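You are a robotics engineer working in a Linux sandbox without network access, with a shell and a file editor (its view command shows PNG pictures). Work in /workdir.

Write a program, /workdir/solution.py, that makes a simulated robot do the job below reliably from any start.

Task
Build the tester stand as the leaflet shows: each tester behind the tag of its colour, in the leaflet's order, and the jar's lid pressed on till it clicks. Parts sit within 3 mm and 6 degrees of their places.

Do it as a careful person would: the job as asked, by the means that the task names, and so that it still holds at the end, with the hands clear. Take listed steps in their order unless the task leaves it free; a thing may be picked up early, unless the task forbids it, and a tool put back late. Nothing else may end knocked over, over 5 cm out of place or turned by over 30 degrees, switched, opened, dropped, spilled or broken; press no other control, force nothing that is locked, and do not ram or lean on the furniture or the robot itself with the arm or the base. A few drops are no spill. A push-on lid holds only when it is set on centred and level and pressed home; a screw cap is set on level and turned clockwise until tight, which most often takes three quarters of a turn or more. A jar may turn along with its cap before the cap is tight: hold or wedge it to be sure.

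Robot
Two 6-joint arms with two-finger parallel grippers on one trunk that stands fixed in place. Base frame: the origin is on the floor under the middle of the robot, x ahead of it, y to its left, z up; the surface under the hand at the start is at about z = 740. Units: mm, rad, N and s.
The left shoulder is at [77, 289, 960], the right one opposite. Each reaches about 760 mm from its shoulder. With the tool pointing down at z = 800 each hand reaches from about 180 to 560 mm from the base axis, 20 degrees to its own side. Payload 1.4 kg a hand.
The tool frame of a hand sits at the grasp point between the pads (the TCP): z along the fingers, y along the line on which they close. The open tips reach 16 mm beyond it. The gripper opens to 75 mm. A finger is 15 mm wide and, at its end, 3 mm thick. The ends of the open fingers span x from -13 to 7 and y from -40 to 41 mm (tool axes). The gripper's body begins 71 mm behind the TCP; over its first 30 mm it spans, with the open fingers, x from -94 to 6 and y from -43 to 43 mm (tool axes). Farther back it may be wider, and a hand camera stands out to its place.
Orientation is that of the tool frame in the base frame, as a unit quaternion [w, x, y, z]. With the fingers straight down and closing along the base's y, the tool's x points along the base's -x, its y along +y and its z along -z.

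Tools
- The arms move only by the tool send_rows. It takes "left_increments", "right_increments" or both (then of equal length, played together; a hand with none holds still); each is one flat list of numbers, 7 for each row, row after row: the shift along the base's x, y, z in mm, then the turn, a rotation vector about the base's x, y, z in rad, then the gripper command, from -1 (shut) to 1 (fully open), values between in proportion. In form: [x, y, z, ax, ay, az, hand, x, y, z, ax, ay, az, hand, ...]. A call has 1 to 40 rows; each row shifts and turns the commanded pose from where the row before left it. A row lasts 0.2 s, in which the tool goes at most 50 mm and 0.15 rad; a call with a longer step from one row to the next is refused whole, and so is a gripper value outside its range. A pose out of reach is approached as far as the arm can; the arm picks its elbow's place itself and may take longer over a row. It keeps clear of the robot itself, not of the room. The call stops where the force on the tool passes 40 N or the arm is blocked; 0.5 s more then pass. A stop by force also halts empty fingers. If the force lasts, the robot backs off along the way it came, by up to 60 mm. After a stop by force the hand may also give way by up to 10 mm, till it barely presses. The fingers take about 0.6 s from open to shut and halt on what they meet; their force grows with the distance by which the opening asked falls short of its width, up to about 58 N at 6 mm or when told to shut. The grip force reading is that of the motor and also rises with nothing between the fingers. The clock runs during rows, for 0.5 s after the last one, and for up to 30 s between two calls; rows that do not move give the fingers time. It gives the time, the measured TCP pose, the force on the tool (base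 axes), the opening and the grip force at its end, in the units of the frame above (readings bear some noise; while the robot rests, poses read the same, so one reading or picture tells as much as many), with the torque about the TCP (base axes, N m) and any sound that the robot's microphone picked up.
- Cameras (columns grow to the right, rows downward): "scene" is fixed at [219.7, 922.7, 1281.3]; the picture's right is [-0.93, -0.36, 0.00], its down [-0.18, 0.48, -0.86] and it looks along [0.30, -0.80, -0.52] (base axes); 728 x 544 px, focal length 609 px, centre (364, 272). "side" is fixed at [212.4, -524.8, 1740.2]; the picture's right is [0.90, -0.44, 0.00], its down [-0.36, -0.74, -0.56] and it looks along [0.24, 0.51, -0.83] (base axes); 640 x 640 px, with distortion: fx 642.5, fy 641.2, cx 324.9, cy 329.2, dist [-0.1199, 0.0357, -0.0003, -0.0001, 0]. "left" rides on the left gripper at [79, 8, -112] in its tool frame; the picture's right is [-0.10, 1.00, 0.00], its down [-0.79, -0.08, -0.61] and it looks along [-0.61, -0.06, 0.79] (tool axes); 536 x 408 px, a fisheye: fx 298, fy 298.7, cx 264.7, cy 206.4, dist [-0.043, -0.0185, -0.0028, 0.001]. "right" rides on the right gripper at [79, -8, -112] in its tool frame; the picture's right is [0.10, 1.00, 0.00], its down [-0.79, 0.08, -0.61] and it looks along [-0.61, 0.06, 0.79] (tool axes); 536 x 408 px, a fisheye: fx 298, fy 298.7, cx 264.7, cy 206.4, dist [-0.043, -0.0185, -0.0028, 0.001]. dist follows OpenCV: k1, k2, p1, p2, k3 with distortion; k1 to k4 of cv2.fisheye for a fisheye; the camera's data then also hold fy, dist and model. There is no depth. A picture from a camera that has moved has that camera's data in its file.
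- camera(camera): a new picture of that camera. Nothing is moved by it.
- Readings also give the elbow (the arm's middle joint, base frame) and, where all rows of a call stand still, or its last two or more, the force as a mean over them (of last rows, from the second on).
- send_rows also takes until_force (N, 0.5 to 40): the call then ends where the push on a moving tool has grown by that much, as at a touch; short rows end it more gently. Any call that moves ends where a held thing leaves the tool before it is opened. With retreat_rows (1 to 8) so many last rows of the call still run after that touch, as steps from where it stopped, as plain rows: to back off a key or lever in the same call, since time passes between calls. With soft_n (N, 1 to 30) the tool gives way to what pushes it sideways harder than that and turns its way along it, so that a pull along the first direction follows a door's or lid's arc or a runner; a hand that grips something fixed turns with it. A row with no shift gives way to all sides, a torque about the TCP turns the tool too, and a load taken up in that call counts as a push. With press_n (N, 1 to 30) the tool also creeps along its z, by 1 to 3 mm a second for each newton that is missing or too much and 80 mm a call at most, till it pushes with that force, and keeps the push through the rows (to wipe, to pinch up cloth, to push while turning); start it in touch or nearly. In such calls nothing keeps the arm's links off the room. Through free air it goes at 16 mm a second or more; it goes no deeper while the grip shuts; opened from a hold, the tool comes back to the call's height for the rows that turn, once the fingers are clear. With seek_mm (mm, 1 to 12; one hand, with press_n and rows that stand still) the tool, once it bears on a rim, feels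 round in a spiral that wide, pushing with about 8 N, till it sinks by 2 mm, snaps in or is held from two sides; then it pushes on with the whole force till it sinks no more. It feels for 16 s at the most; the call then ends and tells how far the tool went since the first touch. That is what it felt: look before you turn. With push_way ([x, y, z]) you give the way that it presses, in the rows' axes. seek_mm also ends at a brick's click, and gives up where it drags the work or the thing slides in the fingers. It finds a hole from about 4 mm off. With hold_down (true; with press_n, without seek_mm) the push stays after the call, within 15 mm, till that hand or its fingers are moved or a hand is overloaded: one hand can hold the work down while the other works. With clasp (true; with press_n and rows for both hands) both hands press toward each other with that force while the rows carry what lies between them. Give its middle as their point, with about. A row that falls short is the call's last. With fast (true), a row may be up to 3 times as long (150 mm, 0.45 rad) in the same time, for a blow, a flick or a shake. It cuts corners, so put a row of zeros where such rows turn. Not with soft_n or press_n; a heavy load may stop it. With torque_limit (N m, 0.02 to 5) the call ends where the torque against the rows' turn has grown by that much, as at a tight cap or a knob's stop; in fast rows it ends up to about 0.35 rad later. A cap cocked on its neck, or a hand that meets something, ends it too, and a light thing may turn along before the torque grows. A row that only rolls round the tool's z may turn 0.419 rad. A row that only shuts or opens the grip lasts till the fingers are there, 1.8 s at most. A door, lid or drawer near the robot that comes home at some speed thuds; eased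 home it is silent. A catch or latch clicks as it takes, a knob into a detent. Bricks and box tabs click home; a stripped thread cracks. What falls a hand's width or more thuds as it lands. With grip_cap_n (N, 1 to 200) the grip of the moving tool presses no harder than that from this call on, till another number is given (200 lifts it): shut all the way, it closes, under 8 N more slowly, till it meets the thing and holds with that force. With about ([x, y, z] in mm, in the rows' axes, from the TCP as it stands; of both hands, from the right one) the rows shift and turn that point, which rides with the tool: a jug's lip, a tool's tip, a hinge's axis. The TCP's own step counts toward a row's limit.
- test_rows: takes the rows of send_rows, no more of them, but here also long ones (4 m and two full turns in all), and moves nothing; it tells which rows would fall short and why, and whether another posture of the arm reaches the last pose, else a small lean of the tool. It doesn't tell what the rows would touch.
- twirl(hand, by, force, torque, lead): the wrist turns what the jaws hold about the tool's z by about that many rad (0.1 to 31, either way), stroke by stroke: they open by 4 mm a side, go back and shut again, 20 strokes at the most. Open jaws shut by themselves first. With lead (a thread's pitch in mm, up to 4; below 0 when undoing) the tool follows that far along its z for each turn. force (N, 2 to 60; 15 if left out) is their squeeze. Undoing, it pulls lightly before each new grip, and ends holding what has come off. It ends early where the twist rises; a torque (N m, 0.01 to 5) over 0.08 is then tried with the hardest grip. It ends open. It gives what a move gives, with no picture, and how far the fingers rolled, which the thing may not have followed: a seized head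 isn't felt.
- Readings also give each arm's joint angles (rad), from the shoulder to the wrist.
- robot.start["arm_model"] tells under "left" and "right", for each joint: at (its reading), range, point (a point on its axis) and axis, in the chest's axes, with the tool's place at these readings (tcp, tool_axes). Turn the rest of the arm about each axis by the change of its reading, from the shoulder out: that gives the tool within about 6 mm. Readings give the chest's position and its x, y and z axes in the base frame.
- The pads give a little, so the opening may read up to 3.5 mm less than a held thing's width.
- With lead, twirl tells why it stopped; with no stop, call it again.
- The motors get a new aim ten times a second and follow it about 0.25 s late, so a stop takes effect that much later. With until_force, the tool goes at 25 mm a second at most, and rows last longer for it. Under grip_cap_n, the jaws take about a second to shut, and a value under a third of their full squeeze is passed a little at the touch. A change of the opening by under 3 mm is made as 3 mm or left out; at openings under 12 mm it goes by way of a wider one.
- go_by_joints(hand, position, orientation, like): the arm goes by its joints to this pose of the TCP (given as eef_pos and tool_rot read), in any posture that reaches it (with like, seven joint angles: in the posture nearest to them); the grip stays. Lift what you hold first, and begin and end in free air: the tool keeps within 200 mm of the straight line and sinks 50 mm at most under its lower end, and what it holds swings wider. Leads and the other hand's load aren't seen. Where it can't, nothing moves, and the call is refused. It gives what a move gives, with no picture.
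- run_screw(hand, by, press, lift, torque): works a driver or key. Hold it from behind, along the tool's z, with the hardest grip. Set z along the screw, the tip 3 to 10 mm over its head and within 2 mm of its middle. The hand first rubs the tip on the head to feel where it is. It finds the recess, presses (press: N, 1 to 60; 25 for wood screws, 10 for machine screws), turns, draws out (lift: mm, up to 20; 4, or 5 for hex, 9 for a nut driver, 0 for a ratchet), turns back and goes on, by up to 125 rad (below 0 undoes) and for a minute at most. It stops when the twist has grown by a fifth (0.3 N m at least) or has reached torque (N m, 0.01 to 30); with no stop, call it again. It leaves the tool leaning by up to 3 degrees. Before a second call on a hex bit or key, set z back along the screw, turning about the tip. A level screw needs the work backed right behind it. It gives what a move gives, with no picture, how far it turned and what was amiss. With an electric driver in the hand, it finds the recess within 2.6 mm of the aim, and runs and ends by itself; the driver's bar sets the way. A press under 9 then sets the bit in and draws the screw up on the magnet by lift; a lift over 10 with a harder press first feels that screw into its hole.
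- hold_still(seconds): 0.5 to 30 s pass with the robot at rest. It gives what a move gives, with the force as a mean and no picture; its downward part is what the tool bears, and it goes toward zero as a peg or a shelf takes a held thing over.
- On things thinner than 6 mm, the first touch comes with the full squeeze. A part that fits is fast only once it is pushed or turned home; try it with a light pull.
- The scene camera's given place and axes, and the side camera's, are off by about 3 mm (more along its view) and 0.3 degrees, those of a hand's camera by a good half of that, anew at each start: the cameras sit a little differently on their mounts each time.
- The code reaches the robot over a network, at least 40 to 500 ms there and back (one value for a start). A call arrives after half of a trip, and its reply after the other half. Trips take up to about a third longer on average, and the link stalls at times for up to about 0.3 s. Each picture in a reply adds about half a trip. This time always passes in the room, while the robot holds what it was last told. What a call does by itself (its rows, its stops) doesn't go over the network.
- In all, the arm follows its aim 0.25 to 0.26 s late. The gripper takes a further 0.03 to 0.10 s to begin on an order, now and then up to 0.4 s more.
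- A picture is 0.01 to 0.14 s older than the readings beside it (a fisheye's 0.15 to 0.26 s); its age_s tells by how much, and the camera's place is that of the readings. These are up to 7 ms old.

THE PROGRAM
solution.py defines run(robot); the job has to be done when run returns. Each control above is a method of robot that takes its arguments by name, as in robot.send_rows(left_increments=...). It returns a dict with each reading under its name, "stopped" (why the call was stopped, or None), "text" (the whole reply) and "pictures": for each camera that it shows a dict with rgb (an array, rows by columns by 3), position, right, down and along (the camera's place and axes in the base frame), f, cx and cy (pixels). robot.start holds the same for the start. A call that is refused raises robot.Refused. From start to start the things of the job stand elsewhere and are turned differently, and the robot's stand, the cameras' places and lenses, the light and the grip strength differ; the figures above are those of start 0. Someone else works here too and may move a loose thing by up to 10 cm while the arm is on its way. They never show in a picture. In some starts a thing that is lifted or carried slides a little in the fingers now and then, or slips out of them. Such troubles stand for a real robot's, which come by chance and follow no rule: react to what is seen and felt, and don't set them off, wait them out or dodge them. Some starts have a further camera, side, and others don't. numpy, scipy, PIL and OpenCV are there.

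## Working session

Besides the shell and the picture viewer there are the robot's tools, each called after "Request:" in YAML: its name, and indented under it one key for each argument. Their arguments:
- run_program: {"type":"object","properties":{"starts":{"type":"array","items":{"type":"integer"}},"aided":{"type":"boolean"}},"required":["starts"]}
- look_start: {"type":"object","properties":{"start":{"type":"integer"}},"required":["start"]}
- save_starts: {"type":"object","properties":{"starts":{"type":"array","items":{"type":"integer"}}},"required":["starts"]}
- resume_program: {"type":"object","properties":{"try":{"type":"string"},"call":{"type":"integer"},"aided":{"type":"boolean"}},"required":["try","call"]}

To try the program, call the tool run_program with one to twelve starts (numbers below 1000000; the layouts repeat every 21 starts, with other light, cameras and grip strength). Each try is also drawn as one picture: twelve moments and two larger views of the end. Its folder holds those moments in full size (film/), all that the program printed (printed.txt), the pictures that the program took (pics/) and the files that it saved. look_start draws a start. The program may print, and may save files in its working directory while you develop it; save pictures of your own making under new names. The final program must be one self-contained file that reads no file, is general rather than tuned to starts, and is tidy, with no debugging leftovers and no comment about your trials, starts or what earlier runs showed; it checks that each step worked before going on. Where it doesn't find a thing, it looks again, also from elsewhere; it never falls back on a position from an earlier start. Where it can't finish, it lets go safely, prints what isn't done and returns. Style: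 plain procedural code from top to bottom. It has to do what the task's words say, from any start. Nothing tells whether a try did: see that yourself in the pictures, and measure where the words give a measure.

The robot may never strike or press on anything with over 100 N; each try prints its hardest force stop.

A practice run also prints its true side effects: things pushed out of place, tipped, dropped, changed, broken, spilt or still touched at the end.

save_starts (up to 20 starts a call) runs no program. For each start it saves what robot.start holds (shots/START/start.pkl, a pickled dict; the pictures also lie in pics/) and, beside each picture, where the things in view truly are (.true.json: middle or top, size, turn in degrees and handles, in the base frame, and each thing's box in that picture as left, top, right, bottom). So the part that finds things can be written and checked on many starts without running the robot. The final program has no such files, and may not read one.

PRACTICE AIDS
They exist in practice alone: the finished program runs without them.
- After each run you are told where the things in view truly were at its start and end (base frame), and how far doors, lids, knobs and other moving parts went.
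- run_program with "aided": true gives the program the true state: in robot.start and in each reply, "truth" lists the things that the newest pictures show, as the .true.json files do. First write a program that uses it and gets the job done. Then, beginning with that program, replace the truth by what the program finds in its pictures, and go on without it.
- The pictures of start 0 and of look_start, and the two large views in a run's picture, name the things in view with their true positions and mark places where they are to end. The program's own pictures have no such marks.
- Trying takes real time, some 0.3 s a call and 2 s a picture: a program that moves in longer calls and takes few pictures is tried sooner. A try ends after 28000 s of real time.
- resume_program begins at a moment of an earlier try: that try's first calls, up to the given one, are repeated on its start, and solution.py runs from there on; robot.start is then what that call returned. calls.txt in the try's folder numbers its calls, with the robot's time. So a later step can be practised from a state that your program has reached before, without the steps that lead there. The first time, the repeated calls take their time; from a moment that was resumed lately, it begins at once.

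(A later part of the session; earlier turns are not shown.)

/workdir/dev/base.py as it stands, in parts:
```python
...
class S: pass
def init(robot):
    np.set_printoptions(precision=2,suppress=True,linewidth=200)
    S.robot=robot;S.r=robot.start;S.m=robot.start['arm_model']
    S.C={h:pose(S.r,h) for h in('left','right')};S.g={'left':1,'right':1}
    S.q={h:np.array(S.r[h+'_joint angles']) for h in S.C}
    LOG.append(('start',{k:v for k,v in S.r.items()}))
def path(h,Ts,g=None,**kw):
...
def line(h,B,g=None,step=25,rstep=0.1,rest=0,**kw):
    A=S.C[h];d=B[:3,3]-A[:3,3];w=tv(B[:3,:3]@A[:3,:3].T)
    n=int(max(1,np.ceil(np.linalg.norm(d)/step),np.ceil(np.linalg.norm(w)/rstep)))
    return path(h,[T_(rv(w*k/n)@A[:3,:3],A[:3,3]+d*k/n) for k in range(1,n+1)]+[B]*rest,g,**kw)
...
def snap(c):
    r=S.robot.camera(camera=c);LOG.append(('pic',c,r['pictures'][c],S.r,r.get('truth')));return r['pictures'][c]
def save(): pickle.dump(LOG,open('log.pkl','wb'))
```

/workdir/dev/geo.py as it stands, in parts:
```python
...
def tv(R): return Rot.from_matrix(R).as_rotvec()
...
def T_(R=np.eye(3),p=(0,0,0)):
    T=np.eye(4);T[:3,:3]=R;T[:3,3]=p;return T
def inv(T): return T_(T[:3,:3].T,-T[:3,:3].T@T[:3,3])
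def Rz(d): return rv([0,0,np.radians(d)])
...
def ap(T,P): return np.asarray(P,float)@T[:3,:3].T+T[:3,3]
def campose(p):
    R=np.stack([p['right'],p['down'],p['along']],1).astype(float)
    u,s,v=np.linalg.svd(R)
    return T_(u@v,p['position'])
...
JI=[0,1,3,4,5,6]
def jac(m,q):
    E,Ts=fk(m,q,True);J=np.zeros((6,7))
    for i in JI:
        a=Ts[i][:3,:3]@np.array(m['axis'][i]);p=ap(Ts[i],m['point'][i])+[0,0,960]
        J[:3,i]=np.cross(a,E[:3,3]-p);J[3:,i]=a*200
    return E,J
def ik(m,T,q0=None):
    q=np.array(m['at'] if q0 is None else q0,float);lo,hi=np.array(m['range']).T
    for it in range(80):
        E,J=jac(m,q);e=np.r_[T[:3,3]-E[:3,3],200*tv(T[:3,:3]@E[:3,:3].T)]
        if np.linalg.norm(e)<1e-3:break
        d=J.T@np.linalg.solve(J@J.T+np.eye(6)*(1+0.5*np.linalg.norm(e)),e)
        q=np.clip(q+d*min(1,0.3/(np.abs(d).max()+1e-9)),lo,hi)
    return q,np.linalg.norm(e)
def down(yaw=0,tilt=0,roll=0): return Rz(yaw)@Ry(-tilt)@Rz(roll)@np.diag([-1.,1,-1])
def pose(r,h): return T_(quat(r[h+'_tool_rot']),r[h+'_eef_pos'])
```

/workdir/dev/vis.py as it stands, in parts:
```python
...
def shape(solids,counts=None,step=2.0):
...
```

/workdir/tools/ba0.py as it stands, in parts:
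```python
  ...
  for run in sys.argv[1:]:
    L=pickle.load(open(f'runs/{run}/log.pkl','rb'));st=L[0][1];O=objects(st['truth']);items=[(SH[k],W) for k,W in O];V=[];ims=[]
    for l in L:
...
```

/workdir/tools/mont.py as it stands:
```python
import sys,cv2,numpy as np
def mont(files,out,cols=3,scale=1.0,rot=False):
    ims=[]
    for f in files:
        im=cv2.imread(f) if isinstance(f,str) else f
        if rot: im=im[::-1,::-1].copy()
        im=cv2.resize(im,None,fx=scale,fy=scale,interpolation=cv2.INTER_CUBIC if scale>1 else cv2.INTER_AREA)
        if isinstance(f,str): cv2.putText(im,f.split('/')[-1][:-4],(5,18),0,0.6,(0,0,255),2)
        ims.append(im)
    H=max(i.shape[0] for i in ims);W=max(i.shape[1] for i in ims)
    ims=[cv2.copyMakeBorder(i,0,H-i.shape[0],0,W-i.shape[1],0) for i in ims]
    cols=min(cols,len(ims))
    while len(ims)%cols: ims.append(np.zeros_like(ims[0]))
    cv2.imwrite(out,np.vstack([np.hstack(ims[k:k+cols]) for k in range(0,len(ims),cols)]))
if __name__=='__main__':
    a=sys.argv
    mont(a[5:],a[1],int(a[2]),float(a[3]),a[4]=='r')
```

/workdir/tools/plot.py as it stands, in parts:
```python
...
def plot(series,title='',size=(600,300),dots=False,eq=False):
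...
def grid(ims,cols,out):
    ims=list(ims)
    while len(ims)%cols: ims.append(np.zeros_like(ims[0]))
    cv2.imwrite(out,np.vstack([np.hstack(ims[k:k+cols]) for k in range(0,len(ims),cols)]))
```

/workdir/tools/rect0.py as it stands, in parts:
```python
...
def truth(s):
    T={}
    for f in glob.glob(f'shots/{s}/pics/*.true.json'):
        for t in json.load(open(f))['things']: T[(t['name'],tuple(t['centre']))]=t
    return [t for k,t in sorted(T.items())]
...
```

View /workdir/start0/pics/000_scene.png

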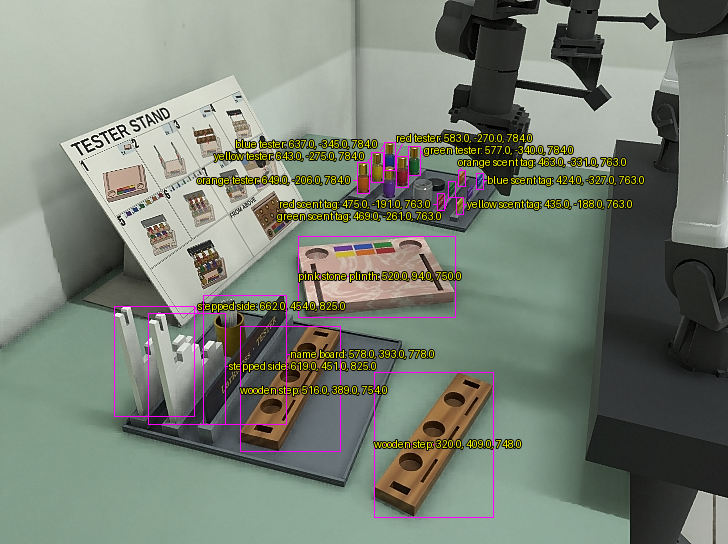

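View /workdir/start0/pics/000_side.png

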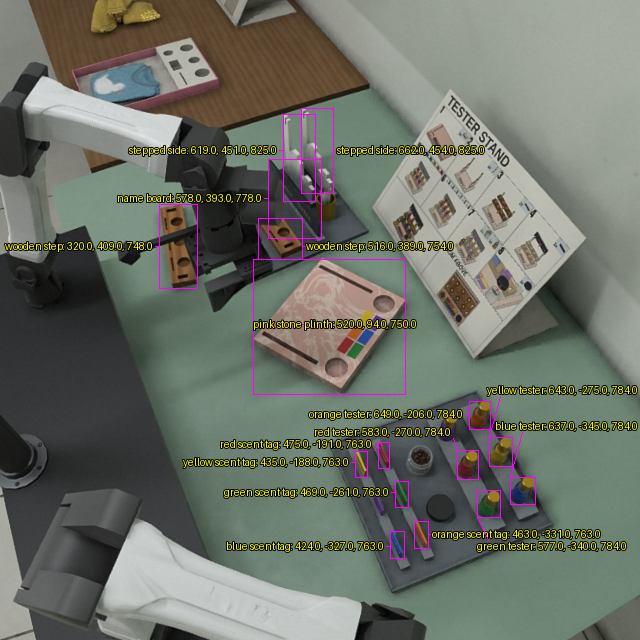

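```bash
cd /workdir; cat > tools/kin2.py <<'E'
from ba0 import *
runs=pickle.load(open('ba1.pkl','rb'));dat={}
for R in runs:
  for h in('left','right'):
    m=R['st']['arm_model'][h];rows=[]
    for v in R['V']:
        if v['cam']!=h or v['ok']<0.5:continue
        E=campose(v['p'])@inv(v['X']);q=np.array(v['r'][h+'_joint angles']);Et=v['C']@inv(R['X'][h])
        rows.append((q,E,Et,v['r']))
    dat[R['name'],h]=(m,rows)
pickle.dump(dat,open('kin.pkl','wb'))
E
python tools/kin2.py; cat > tools/kin3.py <<'E'
import sys;sys.path[:0]=['dev','tools']
from geo import *
import pickle
np.set_printoptions(precision=1,suppress=True,linewidth=200)
dat=pickle.load(open('kin.pkl','rb'))
def basis(m,q,E,name):
    Ef,J=jac(m,q);J=J[:,JI];R=E[:3,:3];Z=np.zeros((3,3));I=np.eye(3)
    B=[]
    if 'J' in name:B.append(J*0.03)
    if 'W' in name:B.append(np.vstack([Z,J[3:,3:]])*0.03)
    if 'A' in name:B.append(np.vstack([Z,J[3:,:3]])*0.03)
    if 'T' in name:B.append(np.block([[R*3,Z],[Z,R*6]]))
    if 'P' in name:B.append(np.vstack([I*3,Z]))
    if 'O' in name:B.append(np.vstack([Z,I*6]))
    if 'G' in name:
        g=J[2]/300;B.append(J*g*0.03)
    if 'S' in name:
        g=np.tanh(J[2]/10);B.append(J*g*0.03)
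    return np.hstack(B)
for name in['J','JT','W','WP','TP','TPO','WPT','JW','JWT','JTG','JTS','JTGS','JWTGS']:
    out=[];xs=[]
    for k,(m,rows) in dat.items():
        H=np.array([basis(m,q,E,name) for q,E,Et,r in rows]);y=np.array([np.r_[Et[:3,3]-E[:3,3],200*tv(Et[:3,:3]@E[:3,:3].T)] for q,E,Et,r in rows])
        res=[]
        for i in range(len(y)):
            mk=np.arange(len(y))!=i;A=H[mk].reshape(-1,H.shape[2]);x=np.linalg.solve(A.T@A+np.eye(A.shape[1])*0.7,A.T@y[mk].ravel());res.append(y[i]-H[i]@x)
        out.append(np.array(res));xs.append(x*30)
    o=np.vstack(out);print(name,np.sqrt((o**2).mean(0))*[1,1,1,5,5,5],1.48*np.median(abs(o),0)*[1,1,1,5,5,5])
    if name in('J','JT','JTGS','JW'):print(np.array(xs))
print(dat['007_start1','left'][0])
E
python tools/kin3.py
```

```text
J [2.  1.8 1.7 5.2 5.1 3.1] [2.  1.6 1.6 5.4 4.9 3.5]
[[-14.8 -28.   39.9 -38.  -37.9 -10.6]
 [  2.5 -37.4  54.8 -51.6 -12.5   4.2]
 [  0.3 -18.   24.  -21.7  -2.6  -7.1]
 [  8.1  26.  -38.5  42.4  31.3 -26.8]
 [ -7.  -11.1  15.3 -11.9 -12.4  38. ]
 [ -1.9  20.7 -28.7  34.5  -0.7 -50.6]]
JT [1.9 1.9 1.5 5.4 5.  3.1] [1.6 1.6 1.6 4.9 3.8 3.3]
[[-14.8 -24.3  35.9 -35.9 -36.   -5.8   2.5  -2.9  -7.7   2.8  -3.8   5.2]
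 [  2.  -32.5  49.  -46.4 -11.8   4.1  -2.8   5.3  -8.7  -1.4  -6.7  -0.7]
 [  0.3 -11.7  20.4 -22.6  -2.8  -5.6   5.4   2.4 -20.4   0.1  -4.7   1.4]
 [  6.9  32.4 -37.3  33.9  31.1 -13.4  -1.7   1.3 -32.9  -0.    2.5 -15. ]
 [ -5.5  -5.3  10.3 -10.4  -9.   20.3   3.6  -7.1 -14.7   2.8  -5.1 -18.9]
 [ -3.7  21.  -24.9  31.8  -2.9 -26.4 -13.2  -1.6  -7.8   2.4  -1.5 -26.4]]
W [2.  2.4 3.3 5.  3.7 3. ] [2.1 2.  3.4 5.4 2.9 3. ]
WP [1.4 2.  2.  5.  3.7 3. ] [1.5 1.8 1.9 5.4 2.9 3. ]
TP [ 1.1  2.   1.9 19.  18.3  5.9] [ 0.9  1.8  1.9 14.9 16.9  4.6]
TPO [1.1 2.  1.9 7.7 6.5 5.4] [0.9 1.8 1.9 6.5 6.1 4.6]
WPT [1.1 2.  1.9 4.9 3.7 3.1] [0.9 1.8 1.9 5.  3.3 3.2]
JW [1.4 1.8 1.8 5.2 3.8 3.1] [1.2 1.6 1.8 6.  3.  3.3]
[[-11.9 -17.2  20.1 -16.9 -27.9  -3.2 -14.9  -9.8  -5. ]
 [  0.2 -21.   22.3 -14.5 -19.7   3.7 -26.1   6.5  -1.8]
 [  1.3  -5.1   0.7   4.    0.   -9.1 -19.6  -2.6   3. ]
 [ -6.9  19.1 -25.7  29.1 -13.3 -19.2   8.5  41.4 -21.7]
 [ -4.   -3.6   1.4   4.6  -4.1  37.3 -12.5  -7.8   3.3]
 [ -6.4  16.4 -21.   26.  -10.1 -33.6   6.1   8.5 -21.6]]
JWT [1.3 1.8 1.7 5.1 3.8 3.1] [1.  1.7 1.8 5.8 3.2 3.3]
JTG [1.8 1.8 1.  5.1 4.5 3.1] [1.6 1.4 1.  5.4 4.3 3.3]
JTS [1.8 1.8 1.6 5.6 4.9 3.1] [1.6 1.5 1.6 5.4 4.3 3.3]
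JTGS [1.8 1.8 1.  5.3 4.5 3.1] [1.6 1.4 1.  5.8 4.1 3.4]
[[-15.  -31.   34.6 -38.1 -36.9  -6.4   6.2  -2.3   2.2   2.   -3.2   4.9   0.  -22.9  35.1 -29.6 -20.   -1.2   0.   31.  -34.6  -0.3   0.4  -2.7]
 [  2.9 -45.7  49.3 -54.5 -11.4   3.3   3.6   0.    4.5  -0.5  -1.7   1.    0.  -32.4  42.2 -14.  -47.9   0.8   0.   45.7 -49.3  -1.6   2.2  -3. ]
 [  0.1 -22.4  17.4 -22.   -3.4  -5.3   7.5   2.5   1.1  -0.9  -3.7   1.9   0.  -17.4  13.  -12.8  -1.3  -1.    0.   22.4 -17.4  -1.2  -1.2  -2.3]
 [  7.5   4.8 -25.9  39.6  30.3 -14.3   3.   -0.6  12.3   1.    3.  -13.5   0.   -7.5 -15.6 -15.6  42.9   4.9   0.   -4.8  25.9  -0.9  -1.5  -2. ]
 [ -5.6 -12.3  11.1 -12.   -9.5  20.3   4.4  -6.3  -5.3   2.4  -3.9 -18.5   0.  -10.7  10.8  -8.2  10.2 -13.6   0.   12.3 -11.1  -2.2  -1.4  -1.6]
 [ -3.2   4.6 -21.   33.9  -2.8 -26.5 -11.5  -2.5   8.7   2.6  -1.4 -25.9   0.   -5.5 -18.   -1.1 -36.9  12.9   0.   -4.6  21.   -2.2   4.8  -2.3]]
JWTGS [1.3 1.7 1.1 5.  3.3 3.1] [1.2 1.6 0.9 5.7 2.9 3.2]
{'at': [0.52883, 0.25028, 0.0, 1.45787, 1.42628, 1.5591, 0.52377], 'range': [[-2.58309, 3.01942], [-1.53589, 2.05949], [0.0, 0.0], [0.03491, 3.05433], [-1.53589, 1.53589], [0.03491, 3.10669], [-2.05949, 2.05949]], 'point': [[60.0, 300.0, -40.9], [77.3, 289.9, 0.0], [77.3, 289.9, 0.0], [133.7, 256.9, 255.8], [350.3, 130.3, 281.7], [384.9, 110.1, 208.0], [350.8, 129.6, 172.4]], 'axis': [[0.0, 0.0, -1.0], [0.5046, 0.8634, 0.0], [0.0, 0.0, 0.0], [0.5046, 0.8634, 0.0], [0.5046, 0.8634, 0.0], [0.8633, -0.5046, 0.0072], [-0.0003, 0.0138, 0.9999]], 'slides': [False, False, False, False, False, False, False], 'tcp': [306.8, 128.0, 41.4], 'tool_axes': [[-1.0, 0.0052, -0.0004], [0.0052, 0.9999, -0.0138], [0.0003, -0.0138, -0.9999]]}
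```

```bash
cd /workdir; cat > tools/kin4.py <<'E'
import sys;sys.path[:0]=['dev','tools']
from geo import *
import pickle
np.set_printoptions(precision=1,suppress=True,linewidth=200)
dat=pickle.load(open('kin.pkl','rb'))
data={}
for (run,h),(m,rows) in dat.items():
    L=pickle.load(open(f'runs/{run}/log.pkl','rb'));mv=[l for l in L if l[0]=='move' and l[1]==h]
    ts=[l[4]['t'] for l in mv];o=[]
    for q,E,Et,r in rows:
        i=ts.index(r['t']);qp=np.array(mv[i-1][4][h+'_joint angles']) if i else np.array(L[0][1][h+'_joint angles'])
        o.append((q,E,Et,np.clip((q-qp)/0.02,-1,1)[JI]))
    data[run,h]=(m,o)
def basis(m,q,E,sg,name):
    Ef,J=jac(m,q);J=J[:,JI];R=E[:3,:3];Z=np.zeros((3,3));I=np.eye(3)
    B=[];C=[np.zeros((6,0))]
    if 'J' in name:B.append(J*0.03)
    if 'W' in name:B.append(np.vstack([Z,J[3:,3:]])*0.03)
    if 'T' in name:B.append(np.block([[R*3,Z],[Z,R*6]]))
    if 'P' in name:B.append(np.vstack([I*3,Z]))
    if 'G' in name:C.append(J*J[2]/300*0.03)
    if 'g' in name:B.append(J*J[2]/300*0.03)
    if 'B' in name:C.append(J*sg*0.03)
    if 'b' in name:B.append(J*sg*0.01)
    if 'K' in name:B.append(J*(q-m['at'])[JI]*0.01)
    if 'C' in name:B+= [J*np.sin(q)[JI]*0.01,J*np.cos(q)[JI]*0.01]
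    return np.hstack(B),np.hstack(C)
for name in['J','JB','Jb','JBG','JBGT','JbGT','JGTK','JGTC','JbGTK','JbGTC','JbgTCP','JWbGTC']:
    Hs=[];ys=[]
    for a,(k,(m,rows)) in enumerate(data.items()):
        for q,E,Et,sg in rows:
            B,C=basis(m,q,E,sg,name);n=B.shape[1];H=np.zeros((6,n*6));H[:,a*n:a*n+n]=B;Hs.append(np.hstack([H,C]));ys.append(np.r_[Et[:3,3]-E[:3,3],200*tv(Et[:3,:3]@E[:3,:3].T)])
    H=np.array(Hs);y=np.array(ys);A=H.reshape(-1,H.shape[2]);N=A.T@A+np.eye(A.shape[1])*0.4;x=np.linalg.solve(N,A.T@y.ravel());Ni=np.linalg.inv(N)
    o=np.array([np.linalg.solve(np.eye(6)-h@Ni@h.T,v-h@x) for h,v in zip(H,y)])
    print(name,np.sqrt((o**2).mean(0))*[1,1,1,5,5,5],1.48*np.median(abs(o),0)*[1,1,1,5,5,5],x[6*n:]*30)
    if name in('Jb','JGTK','JbGTK'):print(x[:6*n].reshape(6,-1)*30)
E
python tools/kin4.py
```

```text
J [2.  1.8 1.7 5.2 5.1 3.1] [2.  1.6 1.6 5.4 4.9 3.5] []
JB [2.  1.6 1.7 5.1 5.  2. ] [2.  1.5 1.7 4.2 5.  2.2] [-2.4 -0.4 -1.3 -1.3 -1.7 -1.2]
Jb [2.  1.6 1.7 5.3 5.1 2.4] [2.1 1.6 1.7 4.4 5.1 2.4] []
[[-14.9 -28.3  40.4 -38.6 -37.8 -10.6  -4.5  -2.3  -5.6  -3.   -4.7  -2.2]
 [  2.4 -38.3  56.  -52.4 -13.    4.3  -4.2   0.5  -5.5  -0.7  -8.9  -4.1]
 [ -0.2 -19.   25.7 -23.   -3.2  -7.   -6.8  -3.7  -7.3  -2.   -7.2  -4.7]
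 [  7.8  27.1 -41.3  45.6  31.  -26.8  -9.9  -0.1  -1.7 -12.1  -3.2  -4.1]
 [ -6.8 -11.2  15.4 -11.9 -12.1  38.1  -6.4  -1.7  -3.8  -4.8  -2.7  -2.5]
 [ -1.2  21.1 -29.6  34.7  -0.4 -50.5 -12.3   0.1   1.9  -0.9  -4.8  -4. ]]
JBG [1.9 1.5 1.3 4.8 4.5 2. ] [1.7 1.4 1.4 5.2 4.9 2. ] [  0.  -17.4  13.8 -16.7 -17.5 -15.7  -2.5  -0.8  -0.7  -0.4  -0.9  -0.9]
JBGT [1.8 1.6 1.3 4.9 4.2 1.9] [1.5 1.4 1.4 4.4 4.  2. ] [  0.  -15.7  14.7 -17.  -13.8 -16.6  -2.7  -0.8  -0.7  -0.4  -1.2  -0.9]
JbGT [1.8 1.6 1.4 5.1 4.3 2.3] [1.8 1.4 1.4 4.2 4.1 2.3] [  0.  -16.1  15.3 -17.2 -14.2 -15.5]
JGTK [1.  1.2 1.1 5.  4.7 4.5] [0.6 1.3 1.  4.7 4.9 4.6] [  0.    0.3  -8.5  -4.8   1.6 -21.5]
[[-10.  -38.3  32.5 -36.9 -37.   -7.    1.5  -0.4  18.4   1.9  -4.2   3.8  25.4  33.5 -20.9 -14.9 -20.4   1.7]
 [ -9.3 -48.2  53.4 -63.6 -14.    4.5   5.7   0.1  23.3   1.8  -0.6   0.4  33.3  -8.4 -68.3 -32.1 -46.4  -6.3]
 [  3.4 -28.6  16.2 -19.2  -3.7  -7.4   6.    1.4  19.3  -1.3  -4.6   0.5  17.1  40.2  -7.2 -13.8 -20.7  -2.2]
 [ 22.8  20.8 -48.9  42.8  32.2 -13.3   2.   -3.2  -2.6  -0.6   1.7 -12.9 -43.5  37.2  24.9 -21.6   9.8   0.5]
 [ -4.8 -17.5   7.6  -9.3  -9.4  19.4   4.   -5.6  10.1   3.1  -3.2 -19.4   3.   29.6  -4.2   0.5 -11.3  -1.9]
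 [  2.5  20.4 -40.1  36.8  -1.5 -26.3  -2.   -9.8  -1.    2.6  -2.  -24.2 -56.4  19.8  13.3  -3.2 -10.9  -8.1]]
JGTC [1.  1.2 1.  5.1 4.8 4.6] [0.6 1.3 1.  4.9 4.9 4.7] [  0.   -0.6  -6.5  -6.2   1.3 -22. ]
JbGTK [0.9 0.7 1.  5.  4.7 3.9] [0.7 0.6 0.9 5.1 4.8 3.9] [ 0.  -1.5 -2.9 -7.7 -2.8 -9.4]
[[ -9.4 -36.   37.8 -39.8 -37.   -6.5   2.4   0.2   4.6   1.8  -3.8   4.5  -7.9  -3.3  -3.4  -4.   -4.7  -0.   30.   21.5 -25.1 -11.1 -11.5  -0.3]
 [-11.2 -49.1  59.4 -66.4 -14.2   4.4   4.5   0.1  19.7   1.7  -0.3   0.3  -6.8  -2.8   1.    1.3  -4.3  -1.9  38.6 -14.5 -74.  -35.  -32.5  -6. ]
 [  3.2 -27.5  24.8 -23.9  -4.3  -6.5  -0.1   2.7   0.3  -1.3  -5.    0.9  -8.1  -5.4  -5.   -3.7  -7.   -3.2  18.2  32.7  -9.   -4.3 -18.6   0.4]
 [ 21.2  22.5 -43.4  40.3  32.2 -13.4  -3.1  -2.  -18.3  -0.9   0.6 -13.7  -8.8  -3.4  -1.9   0.5  -4.5  -4.2 -40.3  34.4  26.8 -18.1  -2.8   3.1]
 [ -3.5 -17.6  14.9 -12.6  -8.2  20.4  -0.1  -3.4  -1.2   3.8  -3.6 -19.7  -7.7  -5.1  -1.9  -0.9  -1.6  -1.7   6.   25.2  -6.9   4.8 -10.8  -0.4]
 [  2.1  22.2 -34.5  33.3  -1.2 -26.1  -4.2  -9.5 -13.6   2.2  -2.  -24.7  -7.3  -1.1   0.9   0.3  -2.3   1.6 -48.8   7.6   7.8  -2.5  -8.8  -8.6]]
JbGTC [0.9 0.7 1.  5.  4.8 4. ] [0.7 0.6 0.9 4.8 4.8 3.8] [ 0.  -3.  -0.1 -9.2 -2.4 -8.9]
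JbgTCP [0.5 0.5 0.7 4.3 3.2 2.4] [0.4 0.4 0.6 4.7 2.9 2.5] []
JWbGTC [0.8 0.6 1.1 4.9 3.7 3.8] [0.6 0.6 0.9 5.1 3.8 3.5] [  0.   -0.1   8.3 -24.6  -9.    1.6]
```

```bash
cd /workdir; cat dev/e1.py dev/e2.py; cat > tools/lay.py <<'E'
import sys;sys.path[:0]=['dev','tools']
from rect0 import *
for s in range(21):
    tr=truth(s);g=lambda n:[tuple(int(v) for v in t['centre'][:2])+(int(t['yaw']),) for t in tr if n in t['name']]
    st=pickle.load(open(f'shots/{s}/start.pkl','rb'))
    print(s,'pl',*g('plinth'),'bd',*g('name'),'st',*g('wooden'),'sd',*g('stepped'),'red',*g('red tester'),np.round(st['chest position']),np.round(st['chest axes'][0],3))
print([ (t['name'],t['size']) for t in tr]);print(tr[0])
E
python tools/lay.py
```

```text
import time,pickle
LOG=[]
def pose(r,h): return T_(quat(r[h+'_tool_rot']),r[h+'_eef_pos'])
def rows_to(A,B,g,step=25,rstep=0.1):
    d=B[:3,3]-A[:3,3];w=tv(B[:3,:3]@A[:3,:3].T)
    n=int(max(1,np.ceil(np.linalg.norm(d)/step),np.ceil(np.linalg.norm(w)/rstep)))
    return [float(x) for x in list(d/n)+list(w/n)+[g]]*n
def down(yaw=0,tilt=0): return Rz(yaw)@Ry(-tilt)@np.diag([-1.,1,-1])
def run(robot):
    np.set_printoptions(precision=2,suppress=True)
    r=robot.start
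    print([a for a in dir(robot) if not a.startswith('_')])
    def show(r,h,tag,C):
        E=pose(r,h);print(tag,'t',r['t'],E[:3,3],'err',E[:3,3]-C[:3,3],np.degrees(tv(E[:3,:3]@C[:3,:3].T)),r[h+'_contact_force'],r['stopped'],list(r['pictures']))
    C=pose(r,'left')
    t=time.time();r=robot.send_rows(left_increments=[0,0,0,0,0,0,1]);print(time.time()-t);print(r['text']);print(r.keys())
    show(r,'left','zero',C)
    views=[(560,116,1000,40),(640,230,960,45),(640,116,960,45),(640,0,960,45),(600,230,880,45),(600,116,880,45),(600,0,880,45),(600,20,820,35),(600,200,830,35)]
    for x,y,z,tl in views:
        B=T_(down(0,tl),(x,y,z))
        t=time.time();r=robot.send_rows(left_increments=rows_to(C,B,1));C=B;print(time.time()-t)
        show(r,'left','move',C)
        r=robot.send_rows(left_increments=[0,0,0,0,0,0,1]*2);show(r,'left','zero',C)
        t=time.time();c=robot.camera(camera='left');print('cam',time.time()-t,c.keys(),c['text'],list(c['pictures']))
    print(r['text'])
    print(robot.test_rows(left_increments=[300,0,0,0,0,0,1]))
def run(robot):
    init(robot)
    rng=np.random.default_rng(0)
    for h,p in(('left',(480,200,930)),('right',(450,-230,900))):
        line(h,T_(down(0,20),p))
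        for k in range(4): path(h,[S.C[h]]*2)
        q0=S.q[h].copy();d=np.array([1,1,0,1,1,1,1.])*0.003
        for sg,n in((1,16),(-1,28),(1,20)):
            for k in range(n): jmove(h,S.q[h]+sg*d)
        for k in range(14):
            jmove(h,q0+rng.uniform(-0.12,0.12,7)*(d>0));path(h,[S.C[h]]*2);path(h,[S.C[h]]*5)
        jmove(h,np.array(S.m[h]['at']))
    save()
0 pl (520, 94, 31) bd (578, 393, -86) st (320, 409, -101) (516, 389, -86) sd (619, 451, 4) (662, 454, 4) red (583, -270, -95) [ -0.  -0. 960.] [ 1. -0.  0.]
1 pl (500, 124, -5) bd (578, 390, -88) st (440, 386, -88) (516, 388, -88) sd (622, 446, 2) (665, 447, 2) red (586, -185, -90) [  0.  -0. 960.] [ 1. -0.  0.]
2 pl (520, 186, 179) bd (563, 508, -83) st (426, 491, -83) (501, 500, -83) sd (601, 568, 7) (643, 573, 7) red (592, -131, -92) [ -0.  -0. 960.] [ 1. -0.  0.]
3 pl (522, 127, 37) bd (530, 449, -93) st (392, 457, -93) (468, 452, -93) sd (578, 501, -3) (621, 498, -3) red (587, -177, -89) [  0.   0. 960.] [ 1. -0.  0.]
4 pl (544, 119, 62) bd (571, 423, -88) st (292, 381, 85) (509, 421, -88) sd (614, 479, 2) (657, 480, 2) red (601, -236, -88) [ -0.   0. 960.] [ 1. -0.  0.]
5 pl (499, 75, -137) bd (555, 398, -85) st (418, 387, -85) (493, 393, -85) sd (596, 457, 5) (638, 460, 5) red (579, -225, -90) [ -0.   0. 960.] [ 1. -0.  0.]
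6 pl (506, 126, 36) bd (573, 447, -88) st (315, 421, -99) (511, 444, -88) sd (616, 504, 2) (659, 506, 2) red (616, -235, -91) [ -0.  -0. 960.] [ 1. -0.  0.]
7 pl (472, 35, 121) bd (541, 342, -86) st (404, 332, -86) (479, 338, -86) sd (582, 401, 4) (625, 404, 4) red (594, -306, -93) [  0.   0. 960.] [ 1. -0.  0.]
8 pl (536, 120, 100) bd (568, 417, -94) st (430, 427, -94) (506, 422, -94) sd (617, 469, -4) (660, 466, -4) red (589, -190, -91) [  0.   0. 960.] [ 1. -0.  0.]
9 pl (527, 28, -41) bd (547, 388, -81) st (410, 367, -81) (485, 378, -81) sd (583, 449, 9) (625, 456, 9) red (579, -275, -90) [  0.   0. 960.] [ 1. -0.  0.]
10 pl (485, 118, -2) bd (578, 425, -88) st (441, 419, -88) (516, 422, -88) sd (621, 481, 2) (664, 483, 2) red (582, -208, -91) [ -0.   0. 960.] [ 1. -0.  0.]
11 pl (542, 142, -96) bd (572, 423, -93) st (307, 339, -69) (475, 415, -83) sd (620, 476, -3) (663, 474, -3) red (582, -202, -91) [  0.   0. 960.] [ 1. -0.  0.]
12 pl (479, 122, -58) bd (529, 452, -94) st (391, 462, -94) (467, 456, -94) sd (578, 504, -4) (620, 501, -4) red (596, -194, -91) [ -0.  -0. 960.] [ 1. -0.  0.]
13 pl (481, 27, 179) bd (588, 362, -90) st (291, 267, 105) (526, 363, -90) sd (633, 417, 0) (676, 417, 0) red (586, -289, -92) [ -0.   0. 960.] [ 1. -0.  0.]
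14 pl (557, 97, -170) bd (565, 385, -90) st (309, 270, 87) (503, 385, -90) sd (610, 440, 0) (653, 440, 0) red (581, -230, -92) [ -0.  -0. 960.] [ 1. -0.  0.]
15 pl (497, 123, -92) bd (580, 436, -89) st (442, 433, -89) (518, 435, -89) sd (623, 492, 1) (666, 493, 1) red (591, -183, -93) [  0.  -0. 960.] [ 1. -0.  0.]
16 pl (496, 30, 154) bd (564, 373, -87) st (312, 345, -85) (502, 370, -87) sd (607, 430, 3) (650, 432, 3) red (589, -287, -88) [ -0.   0. 960.] [ 1. -0.  0.]
17 pl (512, 90, -39) bd (569, 390, -92) st (431, 395, -92) (507, 392, -92) sd (616, 443, -2) (659, 441, -2) red (579, -225, -90) [ -0.   0. 960.] [ 1. -0.  0.]
18 pl (490, 180, -161) bd (586, 471, -90) st (448, 472, -90) (524, 472, -90) sd (632, 526, 0) (675, 526, 0) red (585, -175, -85) [ -0.  -0. 960.] [ 1. -0.  0.]
19 pl (526, 166, -176) bd (544, 439, -87) st (406, 433, -87) (482, 436, -87) sd (586, 496, 3) (629, 497, 3) red (588, -179, -87) [  0.  -0. 960.] [ 1. -0.  0.]
20 pl (494, 23, -21) bd (574, 338, -92) st (312, 368, 110) (512, 340, -92) sd (621, 392, -2) (664, 391, -2) red (588, -308, -95) [ -0.   0. 960.] [ 1. -0.  0.]
[('blue scent tag', [36.0, 3.0, 30.0]), ('blue tester', [25.0, 25.0, 72.0]), ('green scent tag', [36.0, 3.0, 30.0]), ('green tester', [25.0, 25.0, 72.0]), ('name board', [222.0, 4.0, 60.0]), ('orange scent tag', [36.0, 3.0, 30.0]), ('orange tester', [25.0, 25.0, 72.0]), ('pink stone plinth', [230.0, 190.0, 20.0]), ('red scent tag', [36.0, 3.0, 30.0]), ('red tester', [25.0, 25.0, 72.0]), ('stepped side', [8.0, 120.0, 155.0]), ('stepped side', [8.0, 120.0, 155.0]), ('wooden step', [216.0, 48.0, 16.0]), ('wooden step', [216.0, 48.0, 16.0]), ('yellow scent tag', [36.0, 3.0, 30.0]), ('yellow tester', [25.0, 25.0, 72.0])]
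{'name': 'blue scent tag', 'centre': [428.0, -363.0, 763.0], 'size': [36.0, 3.0, 30.0], 'yaw': -95.0, 'tilt': 0, 'foot_top_z': [748.0, 778.0], 'box': [45, 219, 64, 230]}
```

```bash
cd /workdir; cat > tools/fr.py <<'E'
import sys;sys.path[:0]=['dev','tools']
from geo import *
from plot import *
import pickle
np.set_printoptions(precision=2,suppress=True,linewidth=200)
L=pickle.load(open('runs/006_start0/log.pkl','rb'));m=L[0][1]['arm_model'];ims=[]
for h in('left',):
    mv=[l for l in L if l[0]=='move' and l[1]==h][:69]
    qc=np.array([l[3] for l in mv]);qr=np.array([l[4][h+'_joint angles'] for l in mv]);qi=np.array([ik(m[h],pose(l[4],h),l[3])[0] for l in mv])
    for j in JI:ims.append(plot([(np.arange(69),(qc[:,j]-qc[0,j])*1e3),(np.arange(69),(qr[:,j]-qc[0,j])*1e3),(np.arange(69),(qi[:,j]-qc[0,j])*1e3)],f'j{j}',(520,300)))
    for l in mv[20:32]:print(l[4][h+'_joint angles'],l[4][h+'_eef_pos'],l[4][h+'_tool_rot'],l[4][h+'_contact_force'])
print(mv[-1][4]['text'])
grid(ims,3,'viz/a.png')
E
python tools/fr.py
```

```text
[0.286, 0.506, 0.0, 1.482, 0.932, 1.691, 0.272] [453.5, 193.0, 902.4] [0.122, 0.0, 0.992, 0.027] [1.1, -0.8, 1.0]
[0.284, 0.51, 0.0, 1.48, 0.939, 1.691, 0.271] [452.4, 193.7, 901.6] [0.118, 0.001, 0.993, 0.028] [-1.7, 1.0, -1.0]
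[0.283, 0.51, 0.0, 1.48, 0.937, 1.691, 0.271] [452.9, 194.4, 901.8] [0.119, -0.001, 0.992, 0.028] [-0.9, 0.4, -0.4]
[0.283, 0.51, 0.0, 1.48, 0.937, 1.691, 0.271] [453.1, 194.5, 901.9] [0.119, -0.001, 0.992, 0.028] [-0.8, 0.5, -1.0]
[0.281, 0.51, 0.0, 1.477, 0.937, 1.689, 0.271] [454.5, 194.6, 902.8] [0.121, -0.002, 0.992, 0.028] [-1.8, 0.6, 0.8]
[0.279, 0.51, 0.0, 1.468, 0.934, 1.691, 0.271] [457.8, 194.3, 905.3] [0.127, -0.003, 0.992, 0.026] [-1.4, 0.0, 0.2]
[0.274, 0.508, 0.0, 1.468, 0.932, 1.686, 0.264] [458.5, 195.7, 905.5] [0.128, -0.001, 0.991, 0.024] [2.0, -1.2, 0.2]
[0.272, 0.508, 0.0, 1.468, 0.929, 1.686, 0.264] [459.5, 196.3, 905.6] [0.129, -0.002, 0.991, 0.024] [-0.7, -0.7, -0.4]
[0.269, 0.508, 0.0, 1.464, 0.925, 1.679, 0.257] [461.5, 196.4, 906.6] [0.132, 0.0, 0.991, 0.02] [-0.4, 0.3, -0.3]
[0.267, 0.508, 0.0, 1.456, 0.923, 1.679, 0.257] [463.6, 196.6, 908.7] [0.136, -0.001, 0.991, 0.019] [2.6, -0.2, 0.9]
[0.264, 0.508, 0.0, 1.456, 0.923, 1.676, 0.251] [464.2, 197.7, 908.9] [0.136, -0.001, 0.991, 0.018] [1.0, -1.1, -1.5]
[0.262, 0.508, 0.0, 1.456, 0.922, 1.676, 0.251] [464.9, 198.3, 909.0] [0.137, -0.002, 0.99, 0.017] [0.5, 0.5, -1.0]
t: 56.3
left_eef_pos: [469.1, 195.9, 920.1]
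left_tool_rot: [0.155, 0.0, 0.988, 0.011]
left_contact_force: [-0.2, 0.6, 0.1]
left_torque: [-0.02, -0.04, 0.02]
left_opening: 74.9
left_grip_force: 0.1
left_joint angles: [0.264, 0.482, 0.0, 1.454, 0.911, 1.672, 0.248]
left_elbow: [196.9, 263.0, 1193.9]
right_eef_pos: [232.8, -492.5, 960.3]
right_tool_rot: [-0.004, 0.003, 1.0, 0.003]
right_contact_force: [0.3, 0.7, 0.3]
right_torque: [-0.02, 0.0, 0.0]
right_opening: 74.9
right_grip_force: 0.1
right_joint angles: [-0.726, 0.08, 0.0, 1.82, 1.25, 1.573, -0.721]
right_elbow: [90.8, -327.0, 1223.2]
left joints allow a turn about the tool's z of: [2.443, -1.745]
chest position: [-0.1, -0.0, 959.9]
chest axes: [[1.0, 0.0, 0.0], [0.0, 1.0, 0.0], [0.0, 0.0, 1.0]]
```

View /workdir/viz/a.png

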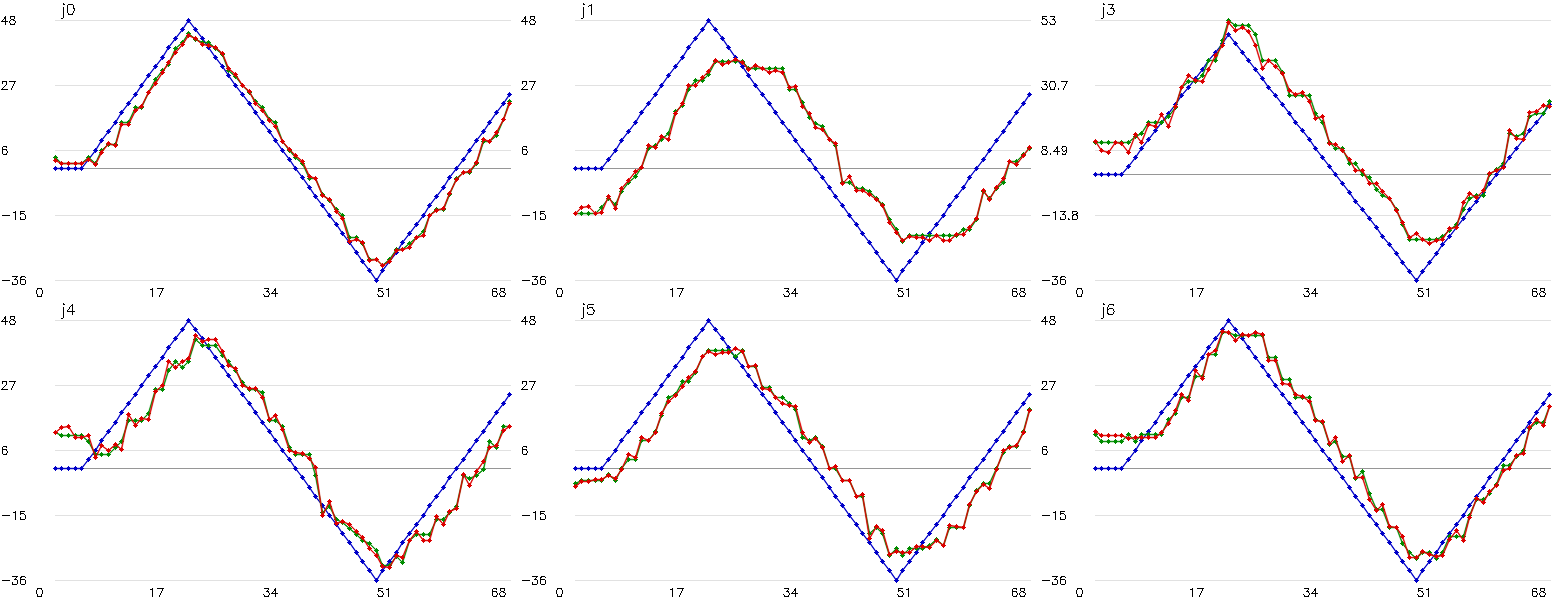

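```bash
cd /workdir; cat > dev/e4.py <<'E'
def fine(h,T,n=2):
    for k in range(n):
        E=pose(S.r,h);path(h,[T_(T[:3,:3]@E[:3,:3].T@S.C[h][:3,:3],S.C[h][:3,3]+T[:3,3]-E[:3,3])]*2)
def run(robot):
    init(robot);h='left'
    get=lambda tr:[t for t in tr if 'plinth' in t['name']][0]
    t=get(S.r['truth']);W=T_(Rz(t['yaw']),t['centre'])
    w=min([ap(W,(s*84,-65,10)) for s in(-1,1)],key=lambda p:np.hypot(p[0]-60,p[1]-300))
    az=np.degrees(np.arctan2(w[1]-300,w[0]-60));R=down(az,10)
    line(h,T_(R,w+[0,0,60]),g=-1);line(h,T_(R,w+[0,0,25]));fine(h,T_(R,w+[0,0,25]));snap(h)
    r=line(h,T_(S.C[h][:3,:3],S.C[h][:3,3]-[0,0,40]),step=2,until_force=8);print(r['text'][:500]);snap(h)
    S.C[h]=pose(r,h);E=S.C[h].copy();E[2,3]+=4;line(h,E);fine(h,E)
    for k in range(10):
        r=line(h,T_(S.C[h][:3,:3],S.C[h][:3,3]+[-14,8,0]),step=4);print(r['left_eef_pos'],S.C[h][:3,3],r['left_contact_force'],r['stopped'])
    snap('side')
    line(h,T_(S.C[h][:3,:3],S.C[h][:3,3]+[3,-2,100]));snap('side');save()
E
cat dev/geo.py dev/base.py dev/e4.py > solution.py
```

```text
(no output)
```

Request:
run_program:
  starts: [1]
  aided: true

```text
start 1: the program ran to its end; ended at 32 s after 23 calls; force stops 0; side effects: none; picture: runs/008_start1/film.png
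truly, at the start (base frame, mm): pink stone plinth middle [500.0, 124.0, 750.0], turned -5.0 degrees; stepped side middle [622.0, 446.0, 825.0], turned 2.0 degrees; stepped side middle [665.0, 447.0, 825.0], turned 2.0 degrees; wooden step middle [440.0, 386.0, 754.0], turned -88.0 degrees; wooden step middle [516.0, 388.0, 754.0], turned -88.0 degrees; name board middle [578.0, 390.0, 778.0], turned -88.0 degrees; red scent tag middle [473.0, -114.0, 763.0], turned -90.0 degrees; red tester middle [586.0, -185.0, 784.0], turned -90.0 degrees; orange scent tag middle [472.0, -254.0, 763.0], turned -90.0 degrees; orange tester middle [647.0, -115.0, 784.0], turned -90.0 degrees; yellow scent tag middle [433.0, -114.0, 763.0], turned -90.0 degrees; yellow tester middle [646.0, -185.0, 784.0], turned -90.0 degrees; green scent tag middle [472.0, -184.0, 763.0], turned -90.0 degrees; green tester middle [586.0, -255.0, 784.0], turned -90.0 degrees; blue scent tag middle [432.0, -254.0, 763.0], turned -90.0 degrees; blue tester middle [646.0, -255.0, 784.0], turned -90.0 degrees
truly, at the end (base frame, mm): pink stone plinth middle [500.0, 124.0, 750.0], turned -5.0 degrees; stepped side middle [622.0, 446.0, 825.0], turned 2.0 degrees; stepped side middle [665.0, 447.0, 825.0], turned 2.0 degrees; wooden step middle [440.0, 386.0, 754.0], turned -88.0 degrees; wooden step middle [516.0, 388.0, 754.0], turned -88.0 degrees; name board middle [578.0, 390.0, 778.0], turned -88.0 degrees; red scent tag middle [473.0, -114.0, 763.0], turned -90.0 degrees; red tester middle [586.0, -185.0, 784.0], turned -90.0 degrees; orange scent tag middle [472.0, -254.0, 763.0], turned -90.0 degrees; orange tester middle [647.0, -115.0, 784.0], turned -90.0 degrees; yellow scent tag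 middle [433.0, -114.0, 763.0], turned -90.0 degrees; yellow tester middle [646.0, -185.0, 784.0], turned -90.0 degrees; green scent tag middle [472.0, -184.0, 763.0], turned -90.0 degrees; green tester middle [586.0, -255.0, 784.0], turned -90.0 degrees; blue scent tag middle [432.0, -254.0, 763.0], turned -90.0 degrees; blue tester middle [646.0, -255.0, 784.0], turned -90.0 degrees
!! stopped in row 16 (left hand): the force on the tool changed by as much as was asked; the commanded pose now lies on the row's line, as far along as the tool got []
t: 9.7
left_eef_pos: [411.2, 64.2, 767.6]
left_tool_rot: [0.081, 0.291, 0.953, -0.026]
left_contact_force: [1.2, -1.3, 2.0]
left_torque: [0.02, 0.04, -0.04]
left_opening: 0.0
left_grip_force: 41.0
left_joint angles: [0.592, 0.803, 0.0, 1.557, 0.611, 1.569, -0.003]
left_elbow: [233.9, 183.1, 1143.1]
right_eef_pos: [255.2, -475.1, 1005.5]
right_tool_rot: [0.003, 0.003, 1.0, -0.002]
right_contact_force: [0.6, -0.6, -0.7]
right_torque: [0.0, 0.01, -0.08]
right_opening: 75.0
right_grip_force: 0.1
rig
[397.4, 72.7, 772.8] [400.5  70.4 779. ] [3.4, -2.6, -0.6] None
[392.5, 76.5, 776.6] [386.5  78.4 779. ] [3.3, -1.8, -0.3] None
[374.4, 88.5, 773.7] [372.5  86.4 779. ] [1.2, -1.8, -0.8] None
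[355.7, 98.6, 774.2] [358.5  94.4 779. ] [2.4, -0.2, -0.1] None
[341.5, 106.8, 774.1] [344.5 102.4 779. ] [1.6, 0.4, -0.2] None
[327.4, 114.5, 774.0] [330.5 110.4 779. ] [1.4, -0.7, -1.4] None
[313.4, 121.8, 775.5] [316.5 118.4 779. ] [1.6, -2.1, 0.6] None
[299.7, 129.1, 775.5] [302.5 126.4 779. ] [1.3, -1.1, -1.6] None
[285.1, 137.0, 776.1] [288.5 134.4 779. ] [1.9, -1.1, -0.9] None
[271.1, 145.3, 775.5] [274.5 142.4 779. ] [1.5, -0.8, -0.4] None
```

```bash
cd /workdir; cat > dev/e4.py <<'E'
def fine(h,T,n=2):
    for k in range(n):
        E=pose(S.r,h);path(h,[T_(T[:3,:3]@E[:3,:3].T@S.C[h][:3,:3],S.C[h][:3,3]+T[:3,3]-E[:3,3])]*2)
def run(robot):
    init(robot);h='left'
    get=lambda tr:[t for t in tr if 'plinth' in t['name']][0]
    t=get(S.r['truth']);W=T_(Rz(t['yaw']),t['centre'])
    w=min([ap(W,(s*84,-65,10)) for s in(-1,1)],key=lambda p:np.hypot(p[0]-60,p[1]-300))
    az=np.degrees(np.arctan2(w[1]-300,w[0]-60));R=down(az,0)
    line(h,T_(R,w+[0,0,60]),g=-1);line(h,T_(R,w+[0,0,25]));fine(h,T_(R,w+[0,0,25]));snap(h)
    r=line(h,T_(S.C[h][:3,:3],S.C[h][:3,3]-[0,0,30]),step=2,until_force=8);print(r['left_eef_pos']);snap(h)
    S.C[h]=pose(r,h)
    for k in range(14):
        r=line(h,T_(S.C[h][:3,:3],S.C[h][:3,3]+[-5,3,-0.2]),step=3,rest=2);print(r['left_eef_pos'],S.C[h][:3,3],r['left_mean force'],r['stopped'])
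        if r['stopped']:break
    snap('side');snap(h);S.C[h]=pose(r,h)
    line(h,T_(S.C[h][:3,:3],S.C[h][:3,3]+[3,-2,100]));snap('side');save()
E
cat dev/geo.py dev/base.py dev/e4.py > solution.py
```

```text
(no output)
```

Request:
run_program:
  starts: [1]
  aided: true

```text
start 1: the program ran to its end; ended at 33 s after 25 calls; force stops 0; side effects: none; picture: runs/009_start1/film.png
truly, at the start (base frame, mm): pink stone plinth middle [500.0, 124.0, 750.0], turned -5.0 degrees; stepped side middle [622.0, 446.0, 825.0], turned 2.0 degrees; stepped side middle [665.0, 447.0, 825.0], turned 2.0 degrees; wooden step middle [440.0, 386.0, 754.0], turned -88.0 degrees; wooden step middle [516.0, 388.0, 754.0], turned -88.0 degrees; name board middle [578.0, 390.0, 778.0], turned -88.0 degrees; red scent tag middle [473.0, -114.0, 763.0], turned -90.0 degrees; red tester middle [586.0, -185.0, 784.0], turned -90.0 degrees; orange scent tag middle [472.0, -254.0, 763.0], turned -90.0 degrees; orange tester middle [647.0, -115.0, 784.0], turned -90.0 degrees; yellow scent tag middle [433.0, -114.0, 763.0], turned -90.0 degrees; yellow tester middle [646.0, -185.0, 784.0], turned -90.0 degrees; green scent tag middle [472.0, -184.0, 763.0], turned -90.0 degrees; green tester middle [586.0, -255.0, 784.0], turned -90.0 degrees; blue scent tag middle [432.0, -254.0, 763.0], turned -90.0 degrees; blue tester middle [646.0, -255.0, 784.0], turned -90.0 degrees
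truly, at the end (base frame, mm): pink stone plinth middle [498.0, 126.0, 750.0], turned -6.0 degrees; stepped side middle [622.0, 446.0, 825.0], turned 2.0 degrees; stepped side middle [665.0, 447.0, 825.0], turned 2.0 degrees; wooden step middle [440.0, 386.0, 754.0], turned -88.0 degrees; wooden step middle [516.0, 388.0, 754.0], turned -88.0 degrees; name board middle [578.0, 390.0, 778.0], turned -88.0 degrees; red scent tag middle [473.0, -114.0, 763.0], turned -90.0 degrees; red tester middle [586.0, -185.0, 784.0], turned -90.0 degrees; orange scent tag middle [472.0, -254.0, 763.0], turned -90.0 degrees; orange tester middle [647.0, -115.0, 784.0], turned -90.0 degrees; yellow scent tag middle [433.0, -114.0, 763.0], turned -90.0 degrees; yellow tester middle [646.0, -185.0, 784.0], turned -90.0 degrees; green scent tag middle [472.0, -184.0, 763.0], turned -90.0 degrees; green tester middle [586.0, -255.0, 784.0], turned -90.0 degrees; blue scent tag middle [432.0, -254.0, 763.0], turned -90.0 degrees; blue tester middle [646.0, -255.0, 784.0], turned -90.0 degrees
!! stopped in row 15 (left hand): the force on the tool changed by as much as was asked; the commanded pose now lies on the row's line, as far along as the tool got []
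[411.5, 65.5, 768.3]
[411.2, 65.6, 768.1] [406.5  68.5 768.1] [3.58, -2.06, 1.58] None
[410.1, 66.1, 768.3] [401.5  71.5 767.9] [2.87, -1.91, 1.6] None
[407.4, 67.6, 768.1] [396.5  74.5 767.7] [2.82, -1.76, 1.44] None
[403.9, 69.9, 768.1] [391.5  77.5 767.5] [3.31, -2.08, 1.7] None
[399.8, 72.5, 768.0] [386.5  80.5 767.3] [3.0, -1.62, 1.56] None
[397.0, 74.3, 768.0] [381.5  83.5 767.1] [4.47, -2.3, 1.97] None
[396.4, 74.7, 767.9] [376.5  86.5 766.9] [5.29, -2.05, 1.58] None
[396.0, 74.9, 767.8] [371.5  89.5 766.7] [5.53, -2.64, 0.64] None
[396.0, 75.1, 767.5] [366.5  92.5 766.5] [5.89, -2.85, 0.33] None
[395.7, 75.3, 767.4] [361.5  95.5 766.3] [6.44, -3.51, -0.54] None
[395.4, 75.3, 767.7] [356.5  98.5 766.1] [6.68, -3.54, -0.24] None
[395.1, 75.5, 767.7] [351.5 101.5 765.9] [7.41, -3.96, -1.2] None
[394.7, 75.8, 767.2] [346.5 104.5 765.7] [8.37, -3.92, -1.33] None
[394.4, 76.0, 767.1] [341.5 107.5 765.5] [8.75, -4.12, -2.54] None
```

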